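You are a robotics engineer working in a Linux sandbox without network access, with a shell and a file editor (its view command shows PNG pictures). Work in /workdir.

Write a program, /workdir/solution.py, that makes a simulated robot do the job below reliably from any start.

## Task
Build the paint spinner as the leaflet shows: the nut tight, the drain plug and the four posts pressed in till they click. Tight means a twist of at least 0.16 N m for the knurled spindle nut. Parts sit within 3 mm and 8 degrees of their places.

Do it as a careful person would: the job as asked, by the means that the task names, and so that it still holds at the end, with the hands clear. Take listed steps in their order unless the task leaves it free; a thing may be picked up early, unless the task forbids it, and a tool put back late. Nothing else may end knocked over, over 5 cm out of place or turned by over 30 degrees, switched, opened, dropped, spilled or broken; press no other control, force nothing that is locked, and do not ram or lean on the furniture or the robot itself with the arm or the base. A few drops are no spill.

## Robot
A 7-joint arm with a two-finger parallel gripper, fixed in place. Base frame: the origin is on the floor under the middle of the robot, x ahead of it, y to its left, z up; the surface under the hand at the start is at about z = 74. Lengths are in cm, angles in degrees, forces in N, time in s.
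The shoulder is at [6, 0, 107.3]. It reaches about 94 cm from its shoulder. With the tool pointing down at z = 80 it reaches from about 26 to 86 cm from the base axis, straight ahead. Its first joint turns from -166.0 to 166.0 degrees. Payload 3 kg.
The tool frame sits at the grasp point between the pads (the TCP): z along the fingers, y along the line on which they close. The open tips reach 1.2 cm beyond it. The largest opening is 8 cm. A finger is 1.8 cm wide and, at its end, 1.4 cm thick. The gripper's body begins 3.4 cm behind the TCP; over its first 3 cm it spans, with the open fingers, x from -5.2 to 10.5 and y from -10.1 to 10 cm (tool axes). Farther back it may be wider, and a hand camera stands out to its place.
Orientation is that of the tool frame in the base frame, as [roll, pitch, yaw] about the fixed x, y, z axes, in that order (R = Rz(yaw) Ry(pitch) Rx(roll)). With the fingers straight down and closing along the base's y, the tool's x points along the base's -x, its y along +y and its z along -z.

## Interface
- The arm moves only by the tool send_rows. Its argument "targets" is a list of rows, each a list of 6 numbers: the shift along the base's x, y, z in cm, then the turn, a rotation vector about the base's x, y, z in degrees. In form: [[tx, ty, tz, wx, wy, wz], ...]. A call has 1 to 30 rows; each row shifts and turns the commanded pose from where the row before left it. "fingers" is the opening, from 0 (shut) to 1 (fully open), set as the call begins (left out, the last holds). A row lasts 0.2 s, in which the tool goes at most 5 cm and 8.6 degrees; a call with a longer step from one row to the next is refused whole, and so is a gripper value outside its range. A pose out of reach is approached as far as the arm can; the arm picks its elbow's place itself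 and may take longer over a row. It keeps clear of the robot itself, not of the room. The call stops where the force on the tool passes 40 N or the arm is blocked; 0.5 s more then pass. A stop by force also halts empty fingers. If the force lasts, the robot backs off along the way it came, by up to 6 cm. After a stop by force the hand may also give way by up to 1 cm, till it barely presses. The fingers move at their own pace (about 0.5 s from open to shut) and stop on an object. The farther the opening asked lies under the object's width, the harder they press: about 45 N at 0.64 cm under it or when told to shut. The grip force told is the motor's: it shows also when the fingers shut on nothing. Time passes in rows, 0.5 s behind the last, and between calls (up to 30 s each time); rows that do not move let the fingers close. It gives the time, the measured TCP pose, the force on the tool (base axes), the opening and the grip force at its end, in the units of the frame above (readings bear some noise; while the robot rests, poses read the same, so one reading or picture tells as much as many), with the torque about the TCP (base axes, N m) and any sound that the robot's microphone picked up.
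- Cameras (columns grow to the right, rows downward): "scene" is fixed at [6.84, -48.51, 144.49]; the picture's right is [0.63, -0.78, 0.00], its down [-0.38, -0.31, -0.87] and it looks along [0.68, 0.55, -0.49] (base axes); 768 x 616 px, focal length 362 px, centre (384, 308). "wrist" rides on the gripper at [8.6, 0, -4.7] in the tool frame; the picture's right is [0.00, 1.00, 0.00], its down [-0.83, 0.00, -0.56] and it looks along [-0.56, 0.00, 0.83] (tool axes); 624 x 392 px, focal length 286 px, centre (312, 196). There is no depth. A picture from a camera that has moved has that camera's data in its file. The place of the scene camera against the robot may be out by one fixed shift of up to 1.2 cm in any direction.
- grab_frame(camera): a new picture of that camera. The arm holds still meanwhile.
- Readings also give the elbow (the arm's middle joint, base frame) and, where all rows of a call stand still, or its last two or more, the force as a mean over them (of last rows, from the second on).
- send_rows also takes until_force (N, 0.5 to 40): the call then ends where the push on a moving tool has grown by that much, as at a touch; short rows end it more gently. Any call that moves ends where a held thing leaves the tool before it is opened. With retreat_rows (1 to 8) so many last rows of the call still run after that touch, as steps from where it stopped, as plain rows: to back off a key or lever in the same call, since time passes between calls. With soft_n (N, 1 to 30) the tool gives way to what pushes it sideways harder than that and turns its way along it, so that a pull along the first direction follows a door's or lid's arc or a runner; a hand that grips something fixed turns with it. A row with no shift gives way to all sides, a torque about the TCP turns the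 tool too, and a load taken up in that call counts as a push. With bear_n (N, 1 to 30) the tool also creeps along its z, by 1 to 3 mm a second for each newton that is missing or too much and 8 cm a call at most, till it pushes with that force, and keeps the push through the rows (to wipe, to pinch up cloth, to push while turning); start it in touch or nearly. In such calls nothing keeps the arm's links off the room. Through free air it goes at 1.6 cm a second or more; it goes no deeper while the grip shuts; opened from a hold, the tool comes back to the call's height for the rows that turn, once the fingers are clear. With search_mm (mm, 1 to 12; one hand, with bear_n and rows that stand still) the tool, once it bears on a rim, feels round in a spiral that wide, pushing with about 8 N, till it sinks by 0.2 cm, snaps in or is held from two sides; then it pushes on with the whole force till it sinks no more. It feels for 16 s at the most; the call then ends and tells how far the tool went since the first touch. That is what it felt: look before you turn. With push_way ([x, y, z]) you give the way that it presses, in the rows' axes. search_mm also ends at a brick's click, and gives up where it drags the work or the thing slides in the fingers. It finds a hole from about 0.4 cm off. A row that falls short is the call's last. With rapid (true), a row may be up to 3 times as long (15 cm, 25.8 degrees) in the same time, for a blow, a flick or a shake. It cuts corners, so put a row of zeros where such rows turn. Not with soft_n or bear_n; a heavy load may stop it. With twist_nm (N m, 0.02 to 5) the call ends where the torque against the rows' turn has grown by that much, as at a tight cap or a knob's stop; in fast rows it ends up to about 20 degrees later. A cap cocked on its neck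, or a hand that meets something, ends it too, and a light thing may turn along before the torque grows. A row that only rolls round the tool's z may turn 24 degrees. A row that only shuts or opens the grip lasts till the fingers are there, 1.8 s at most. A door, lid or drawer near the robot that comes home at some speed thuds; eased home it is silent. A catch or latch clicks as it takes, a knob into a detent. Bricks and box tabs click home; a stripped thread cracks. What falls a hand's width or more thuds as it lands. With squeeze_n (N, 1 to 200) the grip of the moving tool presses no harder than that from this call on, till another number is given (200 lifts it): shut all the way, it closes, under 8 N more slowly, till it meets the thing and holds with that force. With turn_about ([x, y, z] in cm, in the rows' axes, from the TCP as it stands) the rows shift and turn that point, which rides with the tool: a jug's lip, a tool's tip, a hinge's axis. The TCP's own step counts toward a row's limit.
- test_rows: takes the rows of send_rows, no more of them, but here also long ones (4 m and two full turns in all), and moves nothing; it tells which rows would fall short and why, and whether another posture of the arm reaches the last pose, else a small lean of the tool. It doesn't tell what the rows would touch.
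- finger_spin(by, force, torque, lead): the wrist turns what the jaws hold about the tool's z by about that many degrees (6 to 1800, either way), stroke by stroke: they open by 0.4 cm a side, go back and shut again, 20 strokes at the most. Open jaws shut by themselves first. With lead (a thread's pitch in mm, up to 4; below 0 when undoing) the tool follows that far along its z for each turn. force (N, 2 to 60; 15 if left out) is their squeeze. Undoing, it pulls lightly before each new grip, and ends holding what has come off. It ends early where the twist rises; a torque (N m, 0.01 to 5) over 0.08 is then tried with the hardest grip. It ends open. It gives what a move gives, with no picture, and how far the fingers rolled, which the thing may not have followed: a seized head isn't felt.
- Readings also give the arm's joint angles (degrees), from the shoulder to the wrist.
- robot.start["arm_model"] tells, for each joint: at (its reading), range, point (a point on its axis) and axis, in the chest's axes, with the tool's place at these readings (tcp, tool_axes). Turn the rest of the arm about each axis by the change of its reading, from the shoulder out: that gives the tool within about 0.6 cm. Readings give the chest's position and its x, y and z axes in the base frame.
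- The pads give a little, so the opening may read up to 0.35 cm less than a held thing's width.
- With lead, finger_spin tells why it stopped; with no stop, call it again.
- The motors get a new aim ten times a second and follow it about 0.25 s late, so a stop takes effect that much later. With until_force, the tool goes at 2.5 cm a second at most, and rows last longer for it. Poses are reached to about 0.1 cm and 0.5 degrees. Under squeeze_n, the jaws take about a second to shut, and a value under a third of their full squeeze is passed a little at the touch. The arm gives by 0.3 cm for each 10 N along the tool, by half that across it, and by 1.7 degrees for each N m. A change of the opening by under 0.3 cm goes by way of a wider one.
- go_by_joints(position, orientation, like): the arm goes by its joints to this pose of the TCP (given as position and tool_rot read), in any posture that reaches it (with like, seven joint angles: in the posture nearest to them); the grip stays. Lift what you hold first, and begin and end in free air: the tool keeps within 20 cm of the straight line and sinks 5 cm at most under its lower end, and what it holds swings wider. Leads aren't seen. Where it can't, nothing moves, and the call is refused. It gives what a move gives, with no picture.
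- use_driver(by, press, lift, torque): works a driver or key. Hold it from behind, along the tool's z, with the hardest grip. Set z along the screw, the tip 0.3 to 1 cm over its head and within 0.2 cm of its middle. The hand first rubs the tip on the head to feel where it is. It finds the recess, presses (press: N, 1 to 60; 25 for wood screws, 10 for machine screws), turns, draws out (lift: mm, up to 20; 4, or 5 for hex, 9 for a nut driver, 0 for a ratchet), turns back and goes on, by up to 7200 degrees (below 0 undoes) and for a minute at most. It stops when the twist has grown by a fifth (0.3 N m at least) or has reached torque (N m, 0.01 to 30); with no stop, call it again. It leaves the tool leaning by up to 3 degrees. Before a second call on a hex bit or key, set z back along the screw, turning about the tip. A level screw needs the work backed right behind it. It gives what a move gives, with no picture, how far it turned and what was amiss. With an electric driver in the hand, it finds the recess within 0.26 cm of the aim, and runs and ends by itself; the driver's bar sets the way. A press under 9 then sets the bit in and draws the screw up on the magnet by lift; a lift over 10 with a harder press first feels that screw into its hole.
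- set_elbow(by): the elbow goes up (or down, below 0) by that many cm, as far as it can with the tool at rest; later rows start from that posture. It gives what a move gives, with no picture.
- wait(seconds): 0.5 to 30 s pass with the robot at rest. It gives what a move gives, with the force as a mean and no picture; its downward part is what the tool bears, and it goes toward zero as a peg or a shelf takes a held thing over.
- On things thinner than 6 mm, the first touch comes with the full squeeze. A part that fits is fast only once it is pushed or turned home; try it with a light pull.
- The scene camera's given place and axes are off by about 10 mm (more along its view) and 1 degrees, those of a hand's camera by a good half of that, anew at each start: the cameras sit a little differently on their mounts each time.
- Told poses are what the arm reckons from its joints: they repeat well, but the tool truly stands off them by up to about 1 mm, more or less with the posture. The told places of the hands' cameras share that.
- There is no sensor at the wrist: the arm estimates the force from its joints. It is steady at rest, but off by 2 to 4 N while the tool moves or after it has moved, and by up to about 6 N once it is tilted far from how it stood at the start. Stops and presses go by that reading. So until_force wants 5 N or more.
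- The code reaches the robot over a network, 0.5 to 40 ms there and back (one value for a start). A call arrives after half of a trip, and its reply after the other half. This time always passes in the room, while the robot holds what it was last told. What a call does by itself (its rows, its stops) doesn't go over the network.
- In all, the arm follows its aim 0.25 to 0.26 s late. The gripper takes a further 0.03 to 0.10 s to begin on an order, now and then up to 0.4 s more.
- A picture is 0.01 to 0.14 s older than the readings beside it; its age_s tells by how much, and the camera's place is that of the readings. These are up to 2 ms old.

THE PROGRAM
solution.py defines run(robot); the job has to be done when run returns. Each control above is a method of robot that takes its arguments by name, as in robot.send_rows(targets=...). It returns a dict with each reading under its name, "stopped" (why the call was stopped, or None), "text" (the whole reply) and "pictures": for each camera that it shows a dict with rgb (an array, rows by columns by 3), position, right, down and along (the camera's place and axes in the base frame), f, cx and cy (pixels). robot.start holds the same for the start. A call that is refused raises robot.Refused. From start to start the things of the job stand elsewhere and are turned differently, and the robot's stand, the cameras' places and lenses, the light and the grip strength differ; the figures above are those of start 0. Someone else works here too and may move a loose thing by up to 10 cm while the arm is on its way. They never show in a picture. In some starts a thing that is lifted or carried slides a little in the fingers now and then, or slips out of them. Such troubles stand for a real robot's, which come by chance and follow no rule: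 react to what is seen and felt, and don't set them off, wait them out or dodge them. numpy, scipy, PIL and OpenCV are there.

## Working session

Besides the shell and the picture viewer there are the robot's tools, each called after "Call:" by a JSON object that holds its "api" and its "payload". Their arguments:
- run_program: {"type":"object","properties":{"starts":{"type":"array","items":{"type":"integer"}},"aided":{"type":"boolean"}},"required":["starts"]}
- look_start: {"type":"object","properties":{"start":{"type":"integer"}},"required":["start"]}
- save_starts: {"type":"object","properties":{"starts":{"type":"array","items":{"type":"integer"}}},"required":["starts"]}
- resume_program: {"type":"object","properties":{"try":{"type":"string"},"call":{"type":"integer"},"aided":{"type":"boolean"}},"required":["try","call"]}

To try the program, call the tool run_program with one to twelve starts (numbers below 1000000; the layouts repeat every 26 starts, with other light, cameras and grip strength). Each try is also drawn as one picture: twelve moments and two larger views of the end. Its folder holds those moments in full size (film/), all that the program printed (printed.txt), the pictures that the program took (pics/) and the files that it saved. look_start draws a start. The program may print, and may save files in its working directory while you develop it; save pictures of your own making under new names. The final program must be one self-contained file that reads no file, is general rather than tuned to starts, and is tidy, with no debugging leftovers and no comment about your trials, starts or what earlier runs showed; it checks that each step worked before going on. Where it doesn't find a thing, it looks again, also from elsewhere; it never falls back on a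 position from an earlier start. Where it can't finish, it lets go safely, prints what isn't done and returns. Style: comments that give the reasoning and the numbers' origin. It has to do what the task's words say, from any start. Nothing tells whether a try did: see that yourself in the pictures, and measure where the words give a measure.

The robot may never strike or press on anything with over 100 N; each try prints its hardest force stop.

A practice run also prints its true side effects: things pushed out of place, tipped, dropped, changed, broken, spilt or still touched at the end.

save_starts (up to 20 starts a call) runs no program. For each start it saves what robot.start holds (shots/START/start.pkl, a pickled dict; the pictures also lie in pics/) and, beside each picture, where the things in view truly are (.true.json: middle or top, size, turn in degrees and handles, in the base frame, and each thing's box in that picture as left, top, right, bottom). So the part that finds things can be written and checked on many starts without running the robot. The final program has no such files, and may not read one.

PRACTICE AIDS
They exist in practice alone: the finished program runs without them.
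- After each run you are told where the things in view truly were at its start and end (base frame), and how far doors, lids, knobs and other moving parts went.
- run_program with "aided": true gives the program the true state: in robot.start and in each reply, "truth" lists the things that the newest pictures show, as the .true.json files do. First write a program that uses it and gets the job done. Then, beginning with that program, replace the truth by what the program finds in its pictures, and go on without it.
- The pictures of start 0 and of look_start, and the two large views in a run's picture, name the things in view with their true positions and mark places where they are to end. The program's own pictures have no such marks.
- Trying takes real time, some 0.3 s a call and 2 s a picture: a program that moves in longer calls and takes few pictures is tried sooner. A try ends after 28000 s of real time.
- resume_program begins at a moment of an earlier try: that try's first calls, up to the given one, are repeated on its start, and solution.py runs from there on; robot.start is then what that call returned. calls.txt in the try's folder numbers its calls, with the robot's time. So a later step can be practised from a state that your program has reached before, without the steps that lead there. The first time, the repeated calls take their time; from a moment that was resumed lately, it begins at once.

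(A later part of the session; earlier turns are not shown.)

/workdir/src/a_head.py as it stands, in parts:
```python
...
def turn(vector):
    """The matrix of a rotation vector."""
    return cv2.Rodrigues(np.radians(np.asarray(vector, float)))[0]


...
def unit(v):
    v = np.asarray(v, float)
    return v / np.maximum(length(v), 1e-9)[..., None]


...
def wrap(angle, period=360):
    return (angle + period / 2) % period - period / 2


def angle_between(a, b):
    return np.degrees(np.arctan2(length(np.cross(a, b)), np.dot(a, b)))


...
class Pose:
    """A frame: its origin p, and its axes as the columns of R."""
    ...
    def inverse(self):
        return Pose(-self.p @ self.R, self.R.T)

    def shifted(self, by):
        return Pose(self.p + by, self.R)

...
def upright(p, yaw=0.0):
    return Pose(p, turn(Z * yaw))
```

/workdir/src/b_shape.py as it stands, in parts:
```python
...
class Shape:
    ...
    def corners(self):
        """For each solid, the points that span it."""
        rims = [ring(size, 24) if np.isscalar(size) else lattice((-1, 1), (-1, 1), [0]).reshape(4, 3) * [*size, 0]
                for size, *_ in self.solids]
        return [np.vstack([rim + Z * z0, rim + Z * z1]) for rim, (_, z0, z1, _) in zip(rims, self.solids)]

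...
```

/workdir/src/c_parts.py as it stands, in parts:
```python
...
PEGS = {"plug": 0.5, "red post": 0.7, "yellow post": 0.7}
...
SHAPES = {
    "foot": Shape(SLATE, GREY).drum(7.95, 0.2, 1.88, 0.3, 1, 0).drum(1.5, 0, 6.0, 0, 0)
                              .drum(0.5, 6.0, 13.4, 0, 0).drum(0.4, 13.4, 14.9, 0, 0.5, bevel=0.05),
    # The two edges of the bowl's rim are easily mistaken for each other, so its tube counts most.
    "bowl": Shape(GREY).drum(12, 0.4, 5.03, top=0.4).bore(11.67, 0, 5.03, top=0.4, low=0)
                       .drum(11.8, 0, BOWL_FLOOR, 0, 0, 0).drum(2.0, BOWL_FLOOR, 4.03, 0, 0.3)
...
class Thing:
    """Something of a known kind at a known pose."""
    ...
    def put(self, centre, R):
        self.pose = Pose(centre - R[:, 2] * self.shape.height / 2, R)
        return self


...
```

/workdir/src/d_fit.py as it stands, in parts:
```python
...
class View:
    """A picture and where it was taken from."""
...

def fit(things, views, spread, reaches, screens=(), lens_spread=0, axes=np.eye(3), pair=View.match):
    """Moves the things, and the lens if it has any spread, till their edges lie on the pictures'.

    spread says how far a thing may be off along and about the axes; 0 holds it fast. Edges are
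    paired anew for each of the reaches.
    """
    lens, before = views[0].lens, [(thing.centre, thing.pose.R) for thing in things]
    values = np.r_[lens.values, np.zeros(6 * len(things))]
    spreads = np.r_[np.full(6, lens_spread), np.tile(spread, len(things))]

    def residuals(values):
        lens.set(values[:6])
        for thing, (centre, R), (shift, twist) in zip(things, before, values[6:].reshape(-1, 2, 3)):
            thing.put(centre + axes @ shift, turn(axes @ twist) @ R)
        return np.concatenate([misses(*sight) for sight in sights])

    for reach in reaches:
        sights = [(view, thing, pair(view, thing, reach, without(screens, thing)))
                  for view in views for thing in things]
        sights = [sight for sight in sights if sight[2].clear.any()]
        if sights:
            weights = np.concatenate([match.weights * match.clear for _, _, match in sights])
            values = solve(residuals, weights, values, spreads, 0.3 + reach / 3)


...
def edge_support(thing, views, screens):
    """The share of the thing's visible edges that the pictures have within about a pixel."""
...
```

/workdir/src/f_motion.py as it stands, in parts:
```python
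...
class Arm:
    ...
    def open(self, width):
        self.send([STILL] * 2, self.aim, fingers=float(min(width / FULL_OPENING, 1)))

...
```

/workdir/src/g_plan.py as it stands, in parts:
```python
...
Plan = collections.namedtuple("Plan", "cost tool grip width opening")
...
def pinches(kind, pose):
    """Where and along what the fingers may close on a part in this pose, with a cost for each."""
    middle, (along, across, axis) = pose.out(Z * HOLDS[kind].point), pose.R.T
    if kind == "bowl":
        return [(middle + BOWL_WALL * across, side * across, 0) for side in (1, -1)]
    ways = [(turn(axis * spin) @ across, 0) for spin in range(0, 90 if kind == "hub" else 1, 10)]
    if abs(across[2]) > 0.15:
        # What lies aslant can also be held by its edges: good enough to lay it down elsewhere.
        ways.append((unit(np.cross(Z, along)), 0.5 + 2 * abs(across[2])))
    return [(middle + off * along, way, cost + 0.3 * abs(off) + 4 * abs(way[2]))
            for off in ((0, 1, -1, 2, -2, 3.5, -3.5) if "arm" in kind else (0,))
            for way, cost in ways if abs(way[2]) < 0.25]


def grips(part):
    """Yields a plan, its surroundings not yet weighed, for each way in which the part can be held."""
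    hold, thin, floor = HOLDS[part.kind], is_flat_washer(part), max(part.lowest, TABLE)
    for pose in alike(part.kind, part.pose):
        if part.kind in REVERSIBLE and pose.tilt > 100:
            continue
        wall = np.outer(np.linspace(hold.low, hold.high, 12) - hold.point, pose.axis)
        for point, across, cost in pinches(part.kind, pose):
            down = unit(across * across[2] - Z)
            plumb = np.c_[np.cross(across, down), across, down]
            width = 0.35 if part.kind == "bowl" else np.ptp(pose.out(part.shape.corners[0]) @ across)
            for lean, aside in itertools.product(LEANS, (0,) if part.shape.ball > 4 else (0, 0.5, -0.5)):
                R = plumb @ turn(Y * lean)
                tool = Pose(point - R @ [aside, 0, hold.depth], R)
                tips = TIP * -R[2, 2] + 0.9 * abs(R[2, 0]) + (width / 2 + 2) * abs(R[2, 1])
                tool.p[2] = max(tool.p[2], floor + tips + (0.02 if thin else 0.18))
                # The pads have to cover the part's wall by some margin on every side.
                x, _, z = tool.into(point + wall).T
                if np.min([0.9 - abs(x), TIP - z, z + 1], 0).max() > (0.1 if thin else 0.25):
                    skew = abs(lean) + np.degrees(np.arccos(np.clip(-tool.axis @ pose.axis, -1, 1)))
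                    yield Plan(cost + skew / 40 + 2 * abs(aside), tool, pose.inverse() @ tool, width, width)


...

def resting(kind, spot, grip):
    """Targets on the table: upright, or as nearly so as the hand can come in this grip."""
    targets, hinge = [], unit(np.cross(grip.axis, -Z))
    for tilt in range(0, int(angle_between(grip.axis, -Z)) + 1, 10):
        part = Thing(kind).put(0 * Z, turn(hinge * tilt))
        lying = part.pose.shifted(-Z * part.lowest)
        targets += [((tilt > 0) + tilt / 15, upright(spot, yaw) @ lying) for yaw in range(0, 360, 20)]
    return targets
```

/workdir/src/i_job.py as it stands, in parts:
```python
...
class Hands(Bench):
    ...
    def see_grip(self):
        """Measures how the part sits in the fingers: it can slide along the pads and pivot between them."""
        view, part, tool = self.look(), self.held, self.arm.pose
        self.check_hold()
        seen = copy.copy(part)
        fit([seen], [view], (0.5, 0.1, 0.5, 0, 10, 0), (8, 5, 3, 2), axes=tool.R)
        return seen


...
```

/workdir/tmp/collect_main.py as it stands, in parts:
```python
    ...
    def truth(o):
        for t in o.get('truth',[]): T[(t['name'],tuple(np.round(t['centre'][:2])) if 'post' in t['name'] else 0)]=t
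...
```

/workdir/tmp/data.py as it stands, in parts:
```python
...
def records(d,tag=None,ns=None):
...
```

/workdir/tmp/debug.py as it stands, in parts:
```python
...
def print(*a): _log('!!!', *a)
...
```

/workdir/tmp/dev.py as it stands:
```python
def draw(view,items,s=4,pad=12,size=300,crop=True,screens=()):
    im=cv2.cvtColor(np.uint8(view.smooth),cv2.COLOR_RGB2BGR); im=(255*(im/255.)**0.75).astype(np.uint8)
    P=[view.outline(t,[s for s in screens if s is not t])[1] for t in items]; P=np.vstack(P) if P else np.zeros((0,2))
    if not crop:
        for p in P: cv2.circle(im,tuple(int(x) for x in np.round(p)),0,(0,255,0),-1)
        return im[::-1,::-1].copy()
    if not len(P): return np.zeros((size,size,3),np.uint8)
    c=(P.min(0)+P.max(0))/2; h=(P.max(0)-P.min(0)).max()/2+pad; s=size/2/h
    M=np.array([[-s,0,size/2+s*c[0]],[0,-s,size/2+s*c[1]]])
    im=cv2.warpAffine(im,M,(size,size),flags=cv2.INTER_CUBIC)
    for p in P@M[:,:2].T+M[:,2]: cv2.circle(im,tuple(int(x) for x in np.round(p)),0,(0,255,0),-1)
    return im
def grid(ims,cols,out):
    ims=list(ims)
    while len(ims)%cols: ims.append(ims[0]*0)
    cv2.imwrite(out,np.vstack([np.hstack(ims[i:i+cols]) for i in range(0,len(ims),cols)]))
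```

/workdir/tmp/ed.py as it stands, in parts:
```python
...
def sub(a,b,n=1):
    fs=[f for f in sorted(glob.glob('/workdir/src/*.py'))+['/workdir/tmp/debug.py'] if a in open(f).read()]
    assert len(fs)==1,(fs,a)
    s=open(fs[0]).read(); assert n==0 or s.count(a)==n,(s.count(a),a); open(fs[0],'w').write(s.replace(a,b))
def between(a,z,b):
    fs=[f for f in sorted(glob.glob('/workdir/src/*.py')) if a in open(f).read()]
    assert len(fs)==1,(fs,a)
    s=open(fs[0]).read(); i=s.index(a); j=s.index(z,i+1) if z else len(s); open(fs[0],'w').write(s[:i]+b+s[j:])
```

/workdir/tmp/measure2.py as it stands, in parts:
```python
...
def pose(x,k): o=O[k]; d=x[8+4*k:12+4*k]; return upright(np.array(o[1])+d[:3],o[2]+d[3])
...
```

```bash
cd /workdir && cat tmp/debug.py tmp/ed.py tmp/an.py tmp/lg.sh tmp/show.py tmp/data.py tmp/plantest.py tmp/mk.sh
```

```text
# ======== development layer: logs only
import sys, pickle, time, traceback, builtins
np.set_printoptions(precision=2, suppress=True, linewidth=220)
_out = open('out.txt', 'w'); _calls = open('io.txt', 'w'); _rec = []; _S = dict(n=0, depth=0, truth={}, job=None, t0=time.process_time(), clock=0)
_KIND={'splash bowl':'bowl','spacer sleeve':'sleeve','ball bearing':'bearing','paint shield':'shield','spinner hub':'hub','wide washer':'washer','red spinner arm':'red arm','yellow spinner arm':'yellow arm','drain plug':'plug','red canvas post':'red post','yellow canvas post':'yellow post','knurled spindle nut':'nut','cast spinner foot':'foot','leaflet':'leaflet'}
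def _log(*a): builtins.print('%4d'%_S['n']+'  '*_S['depth'], *a, file=_out, flush=True)
def print(*a): _log('!!!', *a)
def _vs(t):
    c=[q for q in _S['truth'].get(t.kind,[])]
    if not c: return f'{t.kind} {t.centre} tilt {t.pose.tilt:.0f}'
    q=min(c,key=lambda q:length(t.centre-q['centre']))
    y=f" yaw {wrap(t.pose.yaw-q['yaw'],90):.0f}" if 'arm' in t.kind or t.kind=='hub' else ''
    return f"{t.kind} true {q['centre']} err {t.centre-q['centre']} tilt {t.pose.tilt:.0f}/{q['tilt']}{y}"
class _Spy:
    def __init__(s, r): s.r=r; s.start=r.start; s.Refused=r.Refused
    def __getattr__(s, name):
        def call(**k):
            try: o=getattr(s.r,name)(**k)
            except s.Refused as e:
                _log('REFUSED',name,str(e)[:150]); raise
            _S['n']+=1; _S['clock']=o.get('clock',_S['clock'])
            if name=='grab_frame':
                T={}
                for t in o.get('truth',[]): T.setdefault(_KIND.get(t['name']),[]).append(t)
                _S['truth'].update(T); _S['last']=T
                return o
            a={x:(np.round(np.sum(v,0),2).tolist(),len(v)) if x=='targets' else v for x,v in k.items() if x not in('like','position','orientation')}
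            builtins.print(_S['n'],name[:6],a,'->',o['clock'],o['position'],o['tool_rot'],'F',o['force'],'T',o['torque'],'w',o['grip_width'],o['finger_force'],'j',np.round(o['joint angles']).astype(int).tolist(),o['stopped'] or '',o.get('heard',''),file=_calls,flush=True)
            if o['stopped'] or o.get('heard') or name=='finger_spin': _log('~',name,o['position'],'F',o['force'],'w',o['grip_width'],o.get('heard',''),o.get('fingers rolled',''),(o['stopped'] or '')[:150])
            return o
        return call
def _wrap(cls,name,after=None):
    f=getattr(cls,name)
    def g(self,*a,**k):
        _log(name,*[x.kind if isinstance(x,Thing) else f'cost {x.cost:.1f} lean {angle_between(x.tool.axis,-Z):.0f}/{angle_between(x.grip.axis,-Z):.0f} play {x.opening-x.width:.1f} at {x.tool.p}' if isinstance(x,Plan) else x for x in a if isinstance(x,(Thing,Plan,str,int))]) if not after or name in('survey',) else 0
        _S['depth']+=1
        try: r=f(self,*a,**k)
        finally: _S['depth']-=1
        if after: after(self,r,*a)
        return r
    setattr(cls,name,g)
_look=Arm.look
def _look2(self):
    v=_look(self); j=_S['job']; f=sys._getframe(); tags=[]
    while f:
        if f.f_code.co_name not in('g','_look2','look','insist','build','run'): tags.append(f.f_code.co_name)
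        f=f.f_back
    P=lambda p:None if p is None else (p.p,p.R)
    L=lambda ts:[(t.kind,*P(t.pose)) for t in ts]
    _rec.append(dict(n=_S['n'],tags=tags[:5],lens=self.lens.values,tint=self.lens.table_tint,opening=self.opening,tool=P(self.pose),truth=_S.get('last'),
        fixtures=L(j.fixtures),built=L(j.built),loose=L(without(j.loose,j.held)),missing=L(j.missing),held=j.held and j.held.kind,grip=P(j.grip),back=j.back))
    return v
Arm.look=_look2
_support=support
def support(thing,views,screens):
    s=_support(thing,views,screens); name=sys._getframe(1).f_code.co_name
    if name not in('judge','<lambda>','<genexpr>','<listcomp>'): _log(name,'support %.2f'%s,_vs(thing))
    return s
for _n in ('pick','set_down','shift'): _wrap(Hands,_n)
for _n in ('mount','turn_bowl','tighten','make_room'): _wrap(Builder,_n)
_wrap(Bench,'seek')
_wrap(Bench,'inspect',lambda s,r,p:_log('inspected',_vs(p)))
_wrap(Bench,'lose',lambda s,r,p:_log('LOSE',sys._getframe(2).f_code.co_name,_vs(p)))
_wrap(Hands,'see_grip',lambda s,r:_log('grip: held',_vs(s.held),'| seen-held (tool)',(r.centre-s.held.centre)@s.arm.pose.R,'%.1f'%angle_between(r.pose.axis,s.held.pose.axis)) if r else _log('grip',_vs(s.held)))
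def _surveyed(s,r,a):
    _log('lens',s.arm.lens.values,'missing',[t.kind for t in s.missing],'cpu %.0f'%(time.process_time()-_S['t0']))
    for t in s.built+s.loose:
        c=_S['truth'].get(t.kind)
        if t.kind=='foot' or t.pose.tilt>2 or c and min(length(t.centre-q['centre']) for q in c)>.16: _log('  ',_vs(t))
_wrap(Bench,'survey',_surveyed)
_init=Bench.__init__
def _init2(self,robot): _S['job']=self; _init(self,robot)
Bench.__init__=_init2
_run=run
def run(robot):
    try: _run(_Spy(robot))
    except Exception: _log('!!! CRASH',traceback.format_exc())
    finally:
        pickle.dump(_rec,open('rec.pkl','wb')); pickle.dump(_S['job'].table,open('table.pkl','wb'))
        _log('END clock',_S['clock'],'cpu %.0f'%(time.process_time()-_S['t0']),'pictures',len(_rec))
import glob
def sub(a,b,n=1):
    fs=[f for f in sorted(glob.glob('/workdir/src/*.py'))+['/workdir/tmp/debug.py'] if a in open(f).read()]
    assert len(fs)==1,(fs,a)
    s=open(fs[0]).read(); assert n==0 or s.count(a)==n,(s.count(a),a); open(fs[0],'w').write(s.replace(a,b))
def between(a,z,b):
    fs=[f for f in sorted(glob.glob('/workdir/src/*.py')) if a in open(f).read()]
    assert len(fs)==1,(fs,a)
    s=open(fs[0]).read(); i=s.index(a); j=s.index(z,i+1) if z else len(s); open(fs[0],'w').write(s[:i]+b+s[j:])
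import sys,re,glob,numpy as np
# prints only what is unusual in a run's log
for d in sorted(glob.glob('/workdir/runs/'+sys.argv[1]),key=lambda d:(d.split('_')[0],int(d.split('start')[1]))):
    print('==',d.split('/')[-1]); n=0
    for l in open(d+'/out.txt'):
        l=re.sub(' +',' ',l.rstrip()); keep=bool(re.search(r'!!!|END|REFUSED|shift|seek|set_down|File |Error|finger_spin.*(shut|grip)|NOTE',l))
        m=re.search(r'err \[([^]]*)\]',l); e=np.linalg.norm([float(x) for x in m[1].split()]) if m else 0
        t=re.search(r'tilt (\d+)/(\d+)',l); s=re.search(r'support ([\d.]+)',l); c=re.search(r'cost ([\d.]+)',l)
        if e>(.6 if 'held bowl' in l else .22) and not('LOSE look' in l and e>2 and e<5) or t and abs(int(t[1])-int(t[2]))>3 or s and float(s[1])<.5 or c and float(c[1])>2.5: keep=True
        if '~' in l and not re.search('sank and bears|as much as was asked|finger_spin',l): keep=True
        if 'missing [' in l and 'missing []' not in l: keep=True
        if keep:
            l=re.sub(r'stopped in row \d+: |; the commanded pose.*|send_rows |seen-held \(tool\) ','',l); n+=1
            if n<int(sys.argv[2] if len(sys.argv)>2 else 40) or 'END' in l or 'Not done' in l: print(l[:175])
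sed -E 's/ +/ /g; s/stopped in row [0-9]+: //; s/; the commanded pose.*(snap)?$/ \1/; s/the force on the tool changed by as much as was asked/FORCE/; s/it sank and bears again, or is held from two sides/SANK/; s/ true \[[^]]*\]//; s/send_rows //; s/support //; s/seen-held \(tool\)//' "$@"
exec(open('tmp/data.py').read())
# show.py run n1 n2 ... [-l]
ns=[int(a) for a in sys.argv[2:] if a.isdigit()]
ims=[]
for r in records(sys.argv[1],ns=ns):
    ts=r.things+([r.held] if r.held else [])
    im=draw(r.view,[] if '-p' in sys.argv else ts,crop=False,screens=ts); cv2.putText(im,f'{r.n} {r.tags[:2]}',(3,12),0,.4,(0,255,0)); ims.append(im)
    if '-l' in sys.argv: ims.append(labels(r.view.colours)[::-1,::-1])
grid(ims,2,'tmp/a.png')
import glob,json,pickle,time,sys,os
for _f in sorted(glob.glob('/workdir/src/*.py')): exec(compile(open(_f).read(),_f,'exec'))
exec(open('/workdir/tmp/dev.py').read())
np.set_printoptions(precision=2,suppress=True,linewidth=200)
KIND={'splash bowl':'bowl','spacer sleeve':'sleeve','ball bearing':'bearing','paint shield':'shield','spinner hub':'hub','wide washer':'washer','red spinner arm':'red arm','yellow spinner arm':'yellow arm','drain plug':'plug','red canvas post':'red post','yellow canvas post':'yellow post','knurled spindle nut':'nut','cast spinner foot':'foot','leaflet':'leaflet'}
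def picture(f):
    j=json.load(open(f[:-4]+'.json')); j['rgb']=cv2.imread(f)[...,::-1].copy(); return j
def load_run(d):
    L=json.load(open(d+'/log.json')); fs=sorted(glob.glob(d+'/pics/*_wrist.png'))[1:]
    assert len(fs)==len(L),(len(fs),len(L))
    lens=Lens(); views=[]; T={}
    for l,f in zip(L,fs):
        v=View(picture(f),lens,l['opening']); v.tag=l['tag']; v.truth=l['truth']; views.append(v)
        for t in l['truth']:
            T.setdefault((t['name'],tuple(np.round(t['centre'][:2])) if 'post' in t['name'] else 0),t)
    T=[dict(t,kind=KIND[t['name']]) for t in T.values()]
    return views,lens,T
RUNS=sorted(glob.glob('/workdir/runs/016_start*'),key=lambda d:int(d.split('start')[1]))
PAL={0:(255,0,255),BARE:(60,80,110),WOOD:(150,200,255),GREY:(200,200,200),BLACK:(0,0,0),SLATE:(130,90,50),BLUE:(255,80,0),GREEN:(0,200,0),RED:(0,0,255),YELLOW:(0,255,255),KNOWN:(90,130,90)}
def labels(c):
    im=np.zeros((*c.shape,3),np.uint8)
    for k,v in PAL.items(): im[c==k]=v
    return im
def crop(v,p,half,size=200,lab=False,things=()):
    im=labels(v.colours) if lab else cv2.cvtColor(np.uint8(255*(v.smooth/255)**.75),cv2.COLOR_RGB2BGR)
    p=np.array(p,float); c=v.pixels(p); s=size/2/(half*v.f/v.camera.into(p)[2]); M=np.array([[-s,0,size/2+s*c[0]],[0,-s,size/2+s*c[1]]])
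    im=cv2.warpAffine(im,M,(size,size),flags=cv2.INTER_NEAREST if lab else cv2.INTER_CUBIC)
    for t in things:
        for q in v.outline(t,without(things,t))[1]@M[:,:2].T+M[:,2]: cv2.circle(im,tuple(int(x) for x in np.round(q)),0,(0,255,0),-1)
    return im
def load_det(n):
    d=[r for r in RUNS if r.endswith('start%d'%n)][0]; views,lens,T=load_run(d)
    val,lens.table_tint,th=pickle.load(open('tmp/det_%d.pkl'%n,'rb')); lens.set(val)
    for v in views: v.mask_fingers()
    return views,lens,T,[Thing(k,Pose(p,R)) for k,p,R in th]
class Rec: pass
def records(d,tag=None,ns=None):
    d=glob.glob('/workdir/runs/'+d)[0] if not d.startswith('/') else d
    fs=sorted(glob.glob(d+'/pics/*_wrist.png'),key=lambda f:int(os.path.basename(f).split('_')[0])); R=pickle.load(open(d+'/rec.pkl','rb'))
    for r,f in zip(R,fs[-len(R):]):
        if tag and tag not in r['tags'] or ns and r['n'] not in ns: continue
        o=Rec(); o.__dict__.update(r); o.dir=d; lens=Lens(); lens.set(r['lens']); lens.table_tint=r['tint']; o.lens=lens
        o.view=View(picture(f),lens,r['opening']); o.tool=Pose(*r['tool'])
        for k in ('fixtures','built','loose','missing'): setattr(o,k,[Thing(a,Pose(p,R)) for a,p,R in r[k]])
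        o.things=o.fixtures+o.built+o.loose
        if r['held']: o.grip=Pose(*r['grip']); o.held=Thing(r['held'],o.tool@o.grip.inverse())
        yield o
exec(open('tmp/data.py').read())
SEAT={"bowl": 2.0, "sleeve": 6.2, "bearing": 7.7, "shield": 8.7, "hub": 10.0, "red arm": 11.6, "yellow arm": 12.4, "washer": 13.2, "nut": 14.3}
for n in map(int,sys.argv[1:]):
    val,tint,th=pickle.load(open('tmp/det_%d.pkl'%n,'rb')); lens=Lens(); lens.set(val)
    things=[Thing(k,Pose(p,R)) for k,p,R in th]
    get=lambda k:[t for t in things if t.kind==k]
    foot=get('foot')[0]; leaf=get('leaflet')[0]; rack=get('rack')[0]
    exec(open('tmp/truth.py').read()); tf=([t for t in load(n)[1] if 'foot' in t['name']]+[{'yaw':999}])[0]
    back=leaf.pose.yaw+wrap(rack.pose.yaw-leaf.pose.yaw,180)
    things=[t for t in things if t.kind not in('rest','block')]+[Thing(k,upright(rack.pose.p,back)@p) for k,p in STAND]
    print('layout',n,'foot r %.0f b %.0f true yaw %.0f rack %.1f leaf %.1f'%(range_of(foot.pose.p),bearing_of(foot.pose.p),tf['yaw'],back,leaf.pose.yaw))
    seq=[(get('bowl')[0],upright(foot.pose.p+Z*2))]+[(get('plug')[0],upright(foot.pose.p-toward(back)*9.4+Z*1.9))]
    for k in ("sleeve","bearing","shield","hub","red arm","yellow arm","washer","nut"): seq.append((get(k)[0],upright(foot.pose.p+Z*SEAT[k],back+(90 if k=='red arm' else 0))))
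    for k,z,y in (('red post',11.65,90),('yellow post',12.45,0)):
        for i,t in enumerate(get(k)): seq.append((t,upright(foot.pose.p+Z*z+toward(back+y+180*i)*8)))
    txt=''
    for part,seat in seq:
        t0=time.time(); ob=Obstacles(without(things,part),lens)
        high=seat if part.kind in PEGS or part.kind in('bowl','nut') else Pose([*seat.p[:2],TABLE+13.9],seat.R)
        T=[(0,p) for p in alike(part.kind,high)]
        P=plan(part,lambda g:T if abs(g.R[2,1])<.05 else [],ob)
        if P.tool is None: txt+=' | >'; P=plan(part,functools.partial(resting,part.kind,around(bearing_of(foot.pose.p)-20,45,TABLE)),ob)
        if P.tool is None: txt+=f' | {part.kind} NONE cov={ob.covers(part)} r={range_of(part.pose.p):.0f} d={length((part.pose.p-foot.pose.p)[:2]):.0f} {time.time()-t0:.0f}s'
        elif P.cost>.3 or time.time()-t0>3: txt+=f' | {part.kind} c={P.cost:.1f} lean={angle_between(P.tool.axis,-Z):.0f}/{angle_between(P.grip.axis,-Z):.0f} play={P.opening-P.width:.1f} {time.time()-t0:.0f}s'
        part.pose=seat
    print(txt,flush=True)
cd /workdir; cat src/*.py tmp/debug.py > solution.py; python -c "import ast;ast.parse(open('solution.py').read())"; python -m pyflakes solution.py 2>/dev/null | head; date
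```

```bash
cd /workdir && cat > tmp/e1.py <<'EOF'
exec(open('tmp/ed.py').read())
sub('''def fit(things, views, spread, reaches, screens=(), lens_spread=0, axes=np.eye(3), pair=View.match):''','''def fit(things, views, spread, reaches, screens=(), lens_spread=0, pivot=None, pair=View.match):''')
sub('''    spread says how far a thing may be off along and about the axes; 0 holds it fast. Edges are
    paired anew for each of the reaches.
    """
    lens, before = views[0].lens, [(thing.centre, thing.pose.R) for thing in things]
''','''    spread says how far a thing may be off along and about the axes of the pivot (a level frame at
    its centre, if none is given); 0 holds it fast. Edges are paired anew for each of the reaches.
    """
    lens, pivots = views[0].lens, [pivot or Pose(thing.centre) for thing in things]
    before = [frame.inverse() @ thing.pose for frame, thing in zip(pivots, things)]
''')
sub('''        for thing, (centre, R), (shift, twist) in zip(things, before, values[6:].reshape(-1, 2, 3)):
            thing.put(centre + axes @ shift, turn(axes @ twist) @ R)
''','''        for thing, frame, pose, (shift, twist) in zip(things, pivots, before, values[6:].reshape(-1, 2, 3)):
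            thing.pose = frame @ Pose(shift, turn(twist)) @ pose
''')
sub('axes=tool.R)','pivot=tool)')
EOF
python tmp/e1.py; cat > tmp/t1.py <<'EOF'
exec(open('tmp/data.py').read())
ims=[]
for d in sorted(glob.glob('/workdir/runs/01[789]_*')):
    if not os.path.exists(d+'/rec.pkl'): continue
    for r in records(d,'see_grip'):
        if r.held.kind!='bowl': continue
        q=r.truth['bowl'][0]
        txt=f"{d[-11:]} {r.n} true-held {(q['centre']-r.held.centre)@r.tool.R} tilt {q['tilt']} yaw {wrap(q['yaw']-r.tool.yaw):.1f}"
        for sp in ((.1,.05,.1,2,2,4),(.3,.05,.3,2,5,4)):
            s=copy.copy(r.held); fit([s],[r.view],sp,(20,12,8,5,3,2),pivot=r.tool)
            txt+=f" | err {(s.centre-q['centre'])@r.tool.R} tilt {s.pose.tilt:.1f} sup {edge_support(s,[r.view],[]):.2f}"
        print(txt); ims.append(draw(r.view,[s],crop=False))
grid(ims[:4],2,'tmp/a.png')
EOF
export OMP_NUM_THREADS=1 OPENBLAS_NUM_THREADS=1; python tmp/t1.py
```

```text
018_start17 95 true-held [0.4  0.09 0.14] tilt 1 yaw 71.0 | err [ 0.08 -0.04 -0.18] tilt 1.7 sup 0.72 | err [ 0.07 -0.05 -0.13] tilt 1.6 sup 0.69
018_start17 104 true-held [0.33 0.08 0.12] tilt 0 yaw 70.8 | err [ 0.13 -0.02 -0.26] tilt 1.8 sup 0.72 | err [ 0.12 -0.03 -0.2 ] tilt 1.1 sup 0.71
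019_start13 112 true-held [ 0.57 -0.07  0.18] tilt 1 yaw -67.6 | err [ 0.01 -0.01  0.26] tilt 3.0 sup 0.76 | err [-0.   -0.    0.43] tilt 3.6 sup 0.73
019_start13 120 true-held [ 0.53 -0.05  0.17] tilt 13 yaw -67.3 | err [ 0.   -0.02  0.43] tilt 10.5 sup 0.73 | err [-0.   -0.01  0.48] tilt 10.4 sup 0.71
019_start17 86 true-held [0.4  0.11 0.25] tilt 1 yaw 70.3 | err [ 0.03 -0.07 -0.24] tilt 1.5 sup 0.71 | err [ 0.03 -0.08 -0.2 ] tilt 1.4 sup 0.70
019_start17 91 true-held [0.22 0.06 0.1 ] tilt 0 yaw 71.6 | err [ 0.06 -0.02 -0.18] tilt 1.4 sup 0.74 | err [ 0.05 -0.03 -0.17] tilt 1.2 sup 0.75
/019_start2 115 true-held [-0.43  0.14  0.16] tilt 1 yaw 169.8 | err [ 0.05 -0.07  0.07] tilt 0.8 sup 0.80 | err [ 0.05 -0.07  0.07] tilt 0.8 sup 0.81
/019_start2 120 true-held [-0.41  0.16  0.12] tilt 0 yaw 170.1 | err [ 0.06 -0.11  0.03] tilt 0.5 sup 0.81 | err [ 0.06 -0.11  0.03] tilt 0.4 sup 0.82
```

View /workdir/tmp/a.png

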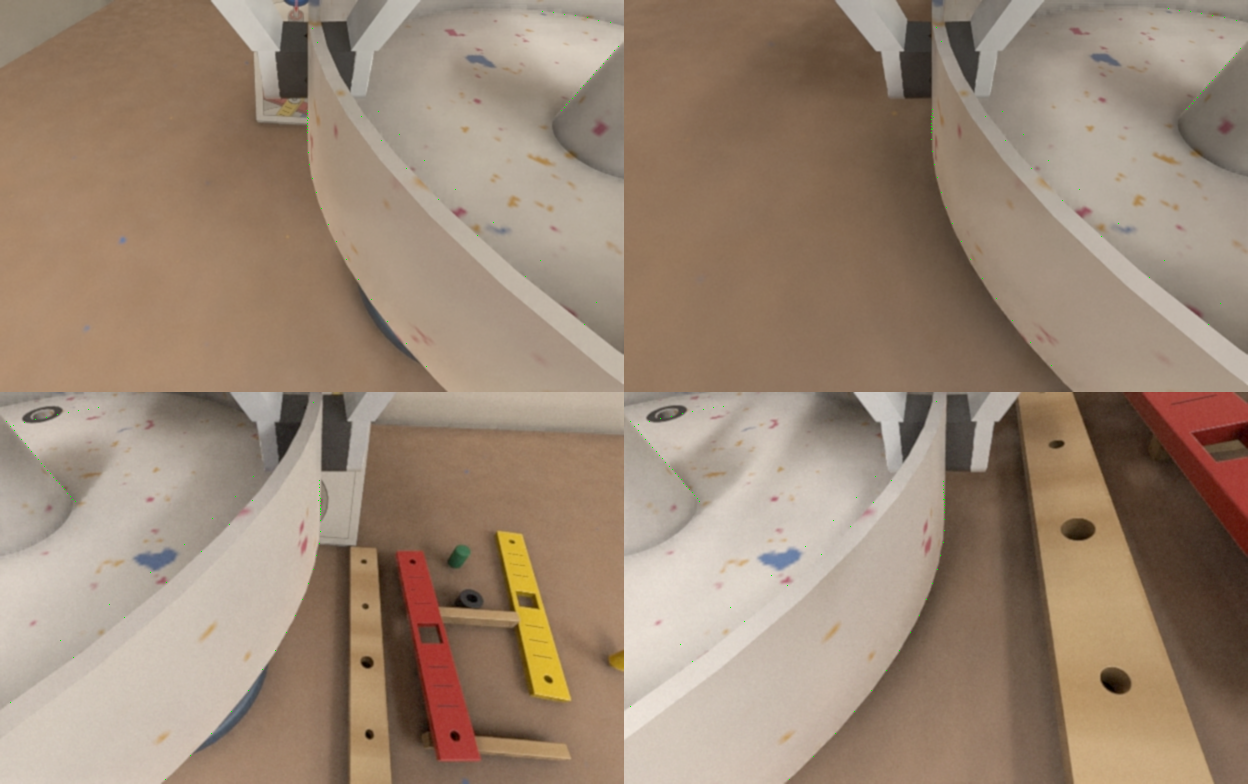

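```bash
cd /workdir && cat > tmp/e2.py <<'EOF'
exec(open('tmp/ed.py').read())
# askew grips
sub('''    return [(middle + off * along, way, cost + 0.3 * abs(off) + 4 * abs(way[2]))
            for off in ((0, 1, -1, 2, -2, 3.5, -3.5) if "arm" in kind else (0,))
            for way, cost in ways if abs(way[2]) < 0.25]
''','''    return [(point + off * along, way, cost + 0.3 * abs(off) + 4 * abs(way[2]))
            for off in ((0, 1, -1, 2, -2, 3.5, -3.5) if "arm" in kind else (0,))
            for point, way, cost in ways if abs(way[2]) < 0.25]
''')
sub('''    ways = [(turn(axis * spin) @ across, 0) for spin in range(0, 90 if kind == "hub" else 1, 10)]
''','''    ways = [(middle, turn(axis * spin) @ across, 0) for spin in range(0, 90 if kind == "hub" else 1, 10)]
''')
sub('''        ways.append((unit(np.cross(Z, along)), 0.5 + 2 * abs(across[2])))
''','''        lower_edge = middle - Z * abs(across[2]) * SHAPES[kind].corners[0][:, 1].max()
        ways.append((lower_edge, unit(np.cross(Z, along)), 0.5 + 2 * abs(across[2])))
''')
sub('''                    skew = abs(lean) + np.degrees(np.arccos(np.clip(-tool.axis @ pose.axis, -1, 1)))
                    yield Plan(cost + skew / 40 + 2 * abs(aside), tool, pose.inverse() @ tool, width, width)
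''','''                    # Two middling leans, where it is taken and where it is set upright, beat one large one.
                    leans = np.array([abs(lean), np.degrees(np.arccos(np.clip(-tool.axis @ pose.axis, -1, 1)))]) / 80
                    yield Plan(cost + leans.sum() + 2 * leans @ leans + 2 * abs(aside),
                               tool, pose.inverse() @ tool, width, width)
''')
between('def resting(kind, spot, grip):','\n\n\n# ----' if False else None,'''def resting(kind, spot, grip):
    """Targets on the table: upright, or as nearly so as the hand can come in this grip.

    A pin let go aslant would topple and roll, so it is either stood up or laid flat.
    """
    targets, hinge = [], unit(np.cross(grip.axis, -Z))
    for tilt in range(0, int(angle_between(grip.axis, -Z)) + 1, 90 if kind in PEGS else 10):
        part = Thing(kind).put(0 * Z, turn(hinge * tilt))
        lying = part.pose.shifted(-Z * part.lowest)
        cost = (tilt > 0) + (0 if kind in PEGS else tilt / 15)
        targets += [(cost, upright(spot, yaw) @ lying) for yaw in range(0, 360, 20)]
    return targets


''')
EOF
python tmp/e2.py; tail -30 src/g_plan.py; grep -n "post" runs/019_start2/out.txt | head -40 | cut -c1-200
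```

```text
    if obstacles.covers(part):
        return best
    for cost, tool, grip, width, _ in sorted(grips(part), key=first):
        if cost >= best.cost:
            break
        key = tuple(np.round(np.r_[grip.p, grip.R.ravel()], 2))
        if cost + endings.get(key, 0) >= best.cost:
            continue
        taking, opening = min((extra + obstacles.cost(tool, width + play, width), width + play)
                              for play, extra in ((2 * PLAY, 0), (PLAY, 0.2), (PLAY / 2, 1)))
        if key not in endings and cost + taking < best.cost:
            endings[key] = best_target(grip, width, targets_for(grip), obstacles, best.cost - cost)[0]
        best = min(best, Plan(cost + taking + endings.get(key, np.inf), tool, grip, width, opening), key=first)
    return best


def resting(kind, spot, grip):
    """Targets on the table: upright, or as nearly so as the hand can come in this grip.

    A pin let go aslant would topple and roll, so it is either stood up or laid flat.
    """
    targets, hinge = [], unit(np.cross(grip.axis, -Z))
    for tilt in range(0, int(angle_between(grip.axis, -Z)) + 1, 90 if kind in PEGS else 10):
        part = Thing(kind).put(0 * Z, turn(hinge * tilt))
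        lying = part.pose.shifted(-Z * part.lowest)
        cost = (tilt > 0) + (0 if kind in PEGS else tilt / 15)
        targets += [(cost, upright(spot, yaw) @ lying) for yaw in range(0, 360, 20)]
    return targets


6:  71    yellow post true [54.8, 1.6, 74.7] err [ 0.09 -0.08  0.11] tilt 88/90
8:  71   shift yellow post
9:  71     pick yellow post cost 5.4 lean 0/88 play 1.8 at [53.94  1.45 75.38]
10:  75       confirm support 0.75 yellow post true [54.8, 1.6, 74.7] err [ 0.1  -0.12  0.11] tilt 88/90
12: 100       inspected yellow post true [47.3, 32.8, 74.8] err [ 0.02 -0.07  0.08] tilt 91/90
98: 457 mount red post 0
99: 457   pick red post cost 0.8 lean 15/15 play 1.8 at [54.92 14.96 77.3 ]
100: 461     confirm support 0.81 red post true [54.9, 15.0, 76.0] err [-0.01 -0.05  0.05] tilt 0/0
101: 471   grip: held red post true [68.8, 25.9, 90.3] err [-0.   -0.04  0.05] tilt 0/0 | seen-held (tool) [ 0.1  -0.05  0.04] 0.2
103: 474   grip: held red post true [68.9, 26.1, 87.3] err [ 0.07 -0.02  0.02] tilt 3/3 | seen-held (tool) [ 0.04 -0.06  0.11] 3.5
104: 483   sits support 0.82 red post true [68.9, 25.9, 87.7] err [ 0.03 -0.06 -0.  ] tilt 0/0
105: 483 mount red post 0
106: 483   pick red post cost 0.6 lean 0/0 play 1.8 at [42.93  0.02 77.3 ]
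107: 487     confirm support 0.90 red post true [43.0, 0.1, 76.0] err [-0.06 -0.08  0.05] tilt 0/0
108: 497   grip: held red post true [69.2, 9.9, 90.4] err [-0.02  0.01  0.02] tilt 0/0 | seen-held (tool) [ 0.09 -0.05  0.1 ] 7.7
110: 501   grip: held red post true [69.1, 9.8, 87.2] err [-0.06 -0.04  0.05] tilt 3/4 | seen-held (tool) [ 0.14  0.01 -0.11] 4.6
111: 508   sits support 0.79 red post true [69.1, 10.0, 87.7] err [-0.02 -0.1   0.02] tilt 0/0
112: 508 mount yellow post 0
113: 508   pick yellow post cost 0.6 lean 0/0 play 1.8 at [41.47  8.89 76.6 ]
114: 510     confirm support 0.88 yellow post true [41.5, 9.0, 75.6] err [-0.04 -0.07  0.05] tilt 0/0
115: 522   grip: held yellow post true [77.0, 18.2, 90.9] err [-0.02 -0.07 -0.08] tilt 1/1 | seen-held (tool) [ 0.28 -0.03 -0.28] 0.3
117: 525   grip: held yellow post true [77.1, 18.2, 87.6] err [ 0.    0.01 -0.08] tilt 2/3 | seen-held (tool) [ 0.21 -0.02 -0.21] 5.7
118: 532   sits support 0.84 yellow post true [77.0, 18.2, 88.1] err [-0.05 -0.05 -0.03] tilt 0/0
119: 532 mount yellow post 0
120: 541   inspected yellow post true [47.3, 32.8, 74.8] err [-0.   -0.06  0.12] tilt 91/90
121: 541   pick yellow post cost 4.8 lean 25/66 play 1.8 at [46.59 32.11 75.76]
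122: 544     confirm support 0.81 yellow post true [47.3, 32.8, 74.8] err [-0.08 -0.14  0.12] tilt 91/90
123: 558   grip: held yellow post true [61.1, 17.6, 90.9] err [-0.1   0.11  0.02] tilt 0/2 | seen-held (tool) [-0.01  0.03  0.04] 1.0
125: 561   grip: held yellow post true [60.9, 17.7, 87.6] err [-0.05  0.04  0.04] tilt 3/4 | seen-held (tool) [ 0.2   0.07 -0.04] 2.0
126: 570   sits support 0.90 yellow post true [61.1, 17.6, 88.1] err [-0.03 -0.03 -0.05] tilt 0/0
```

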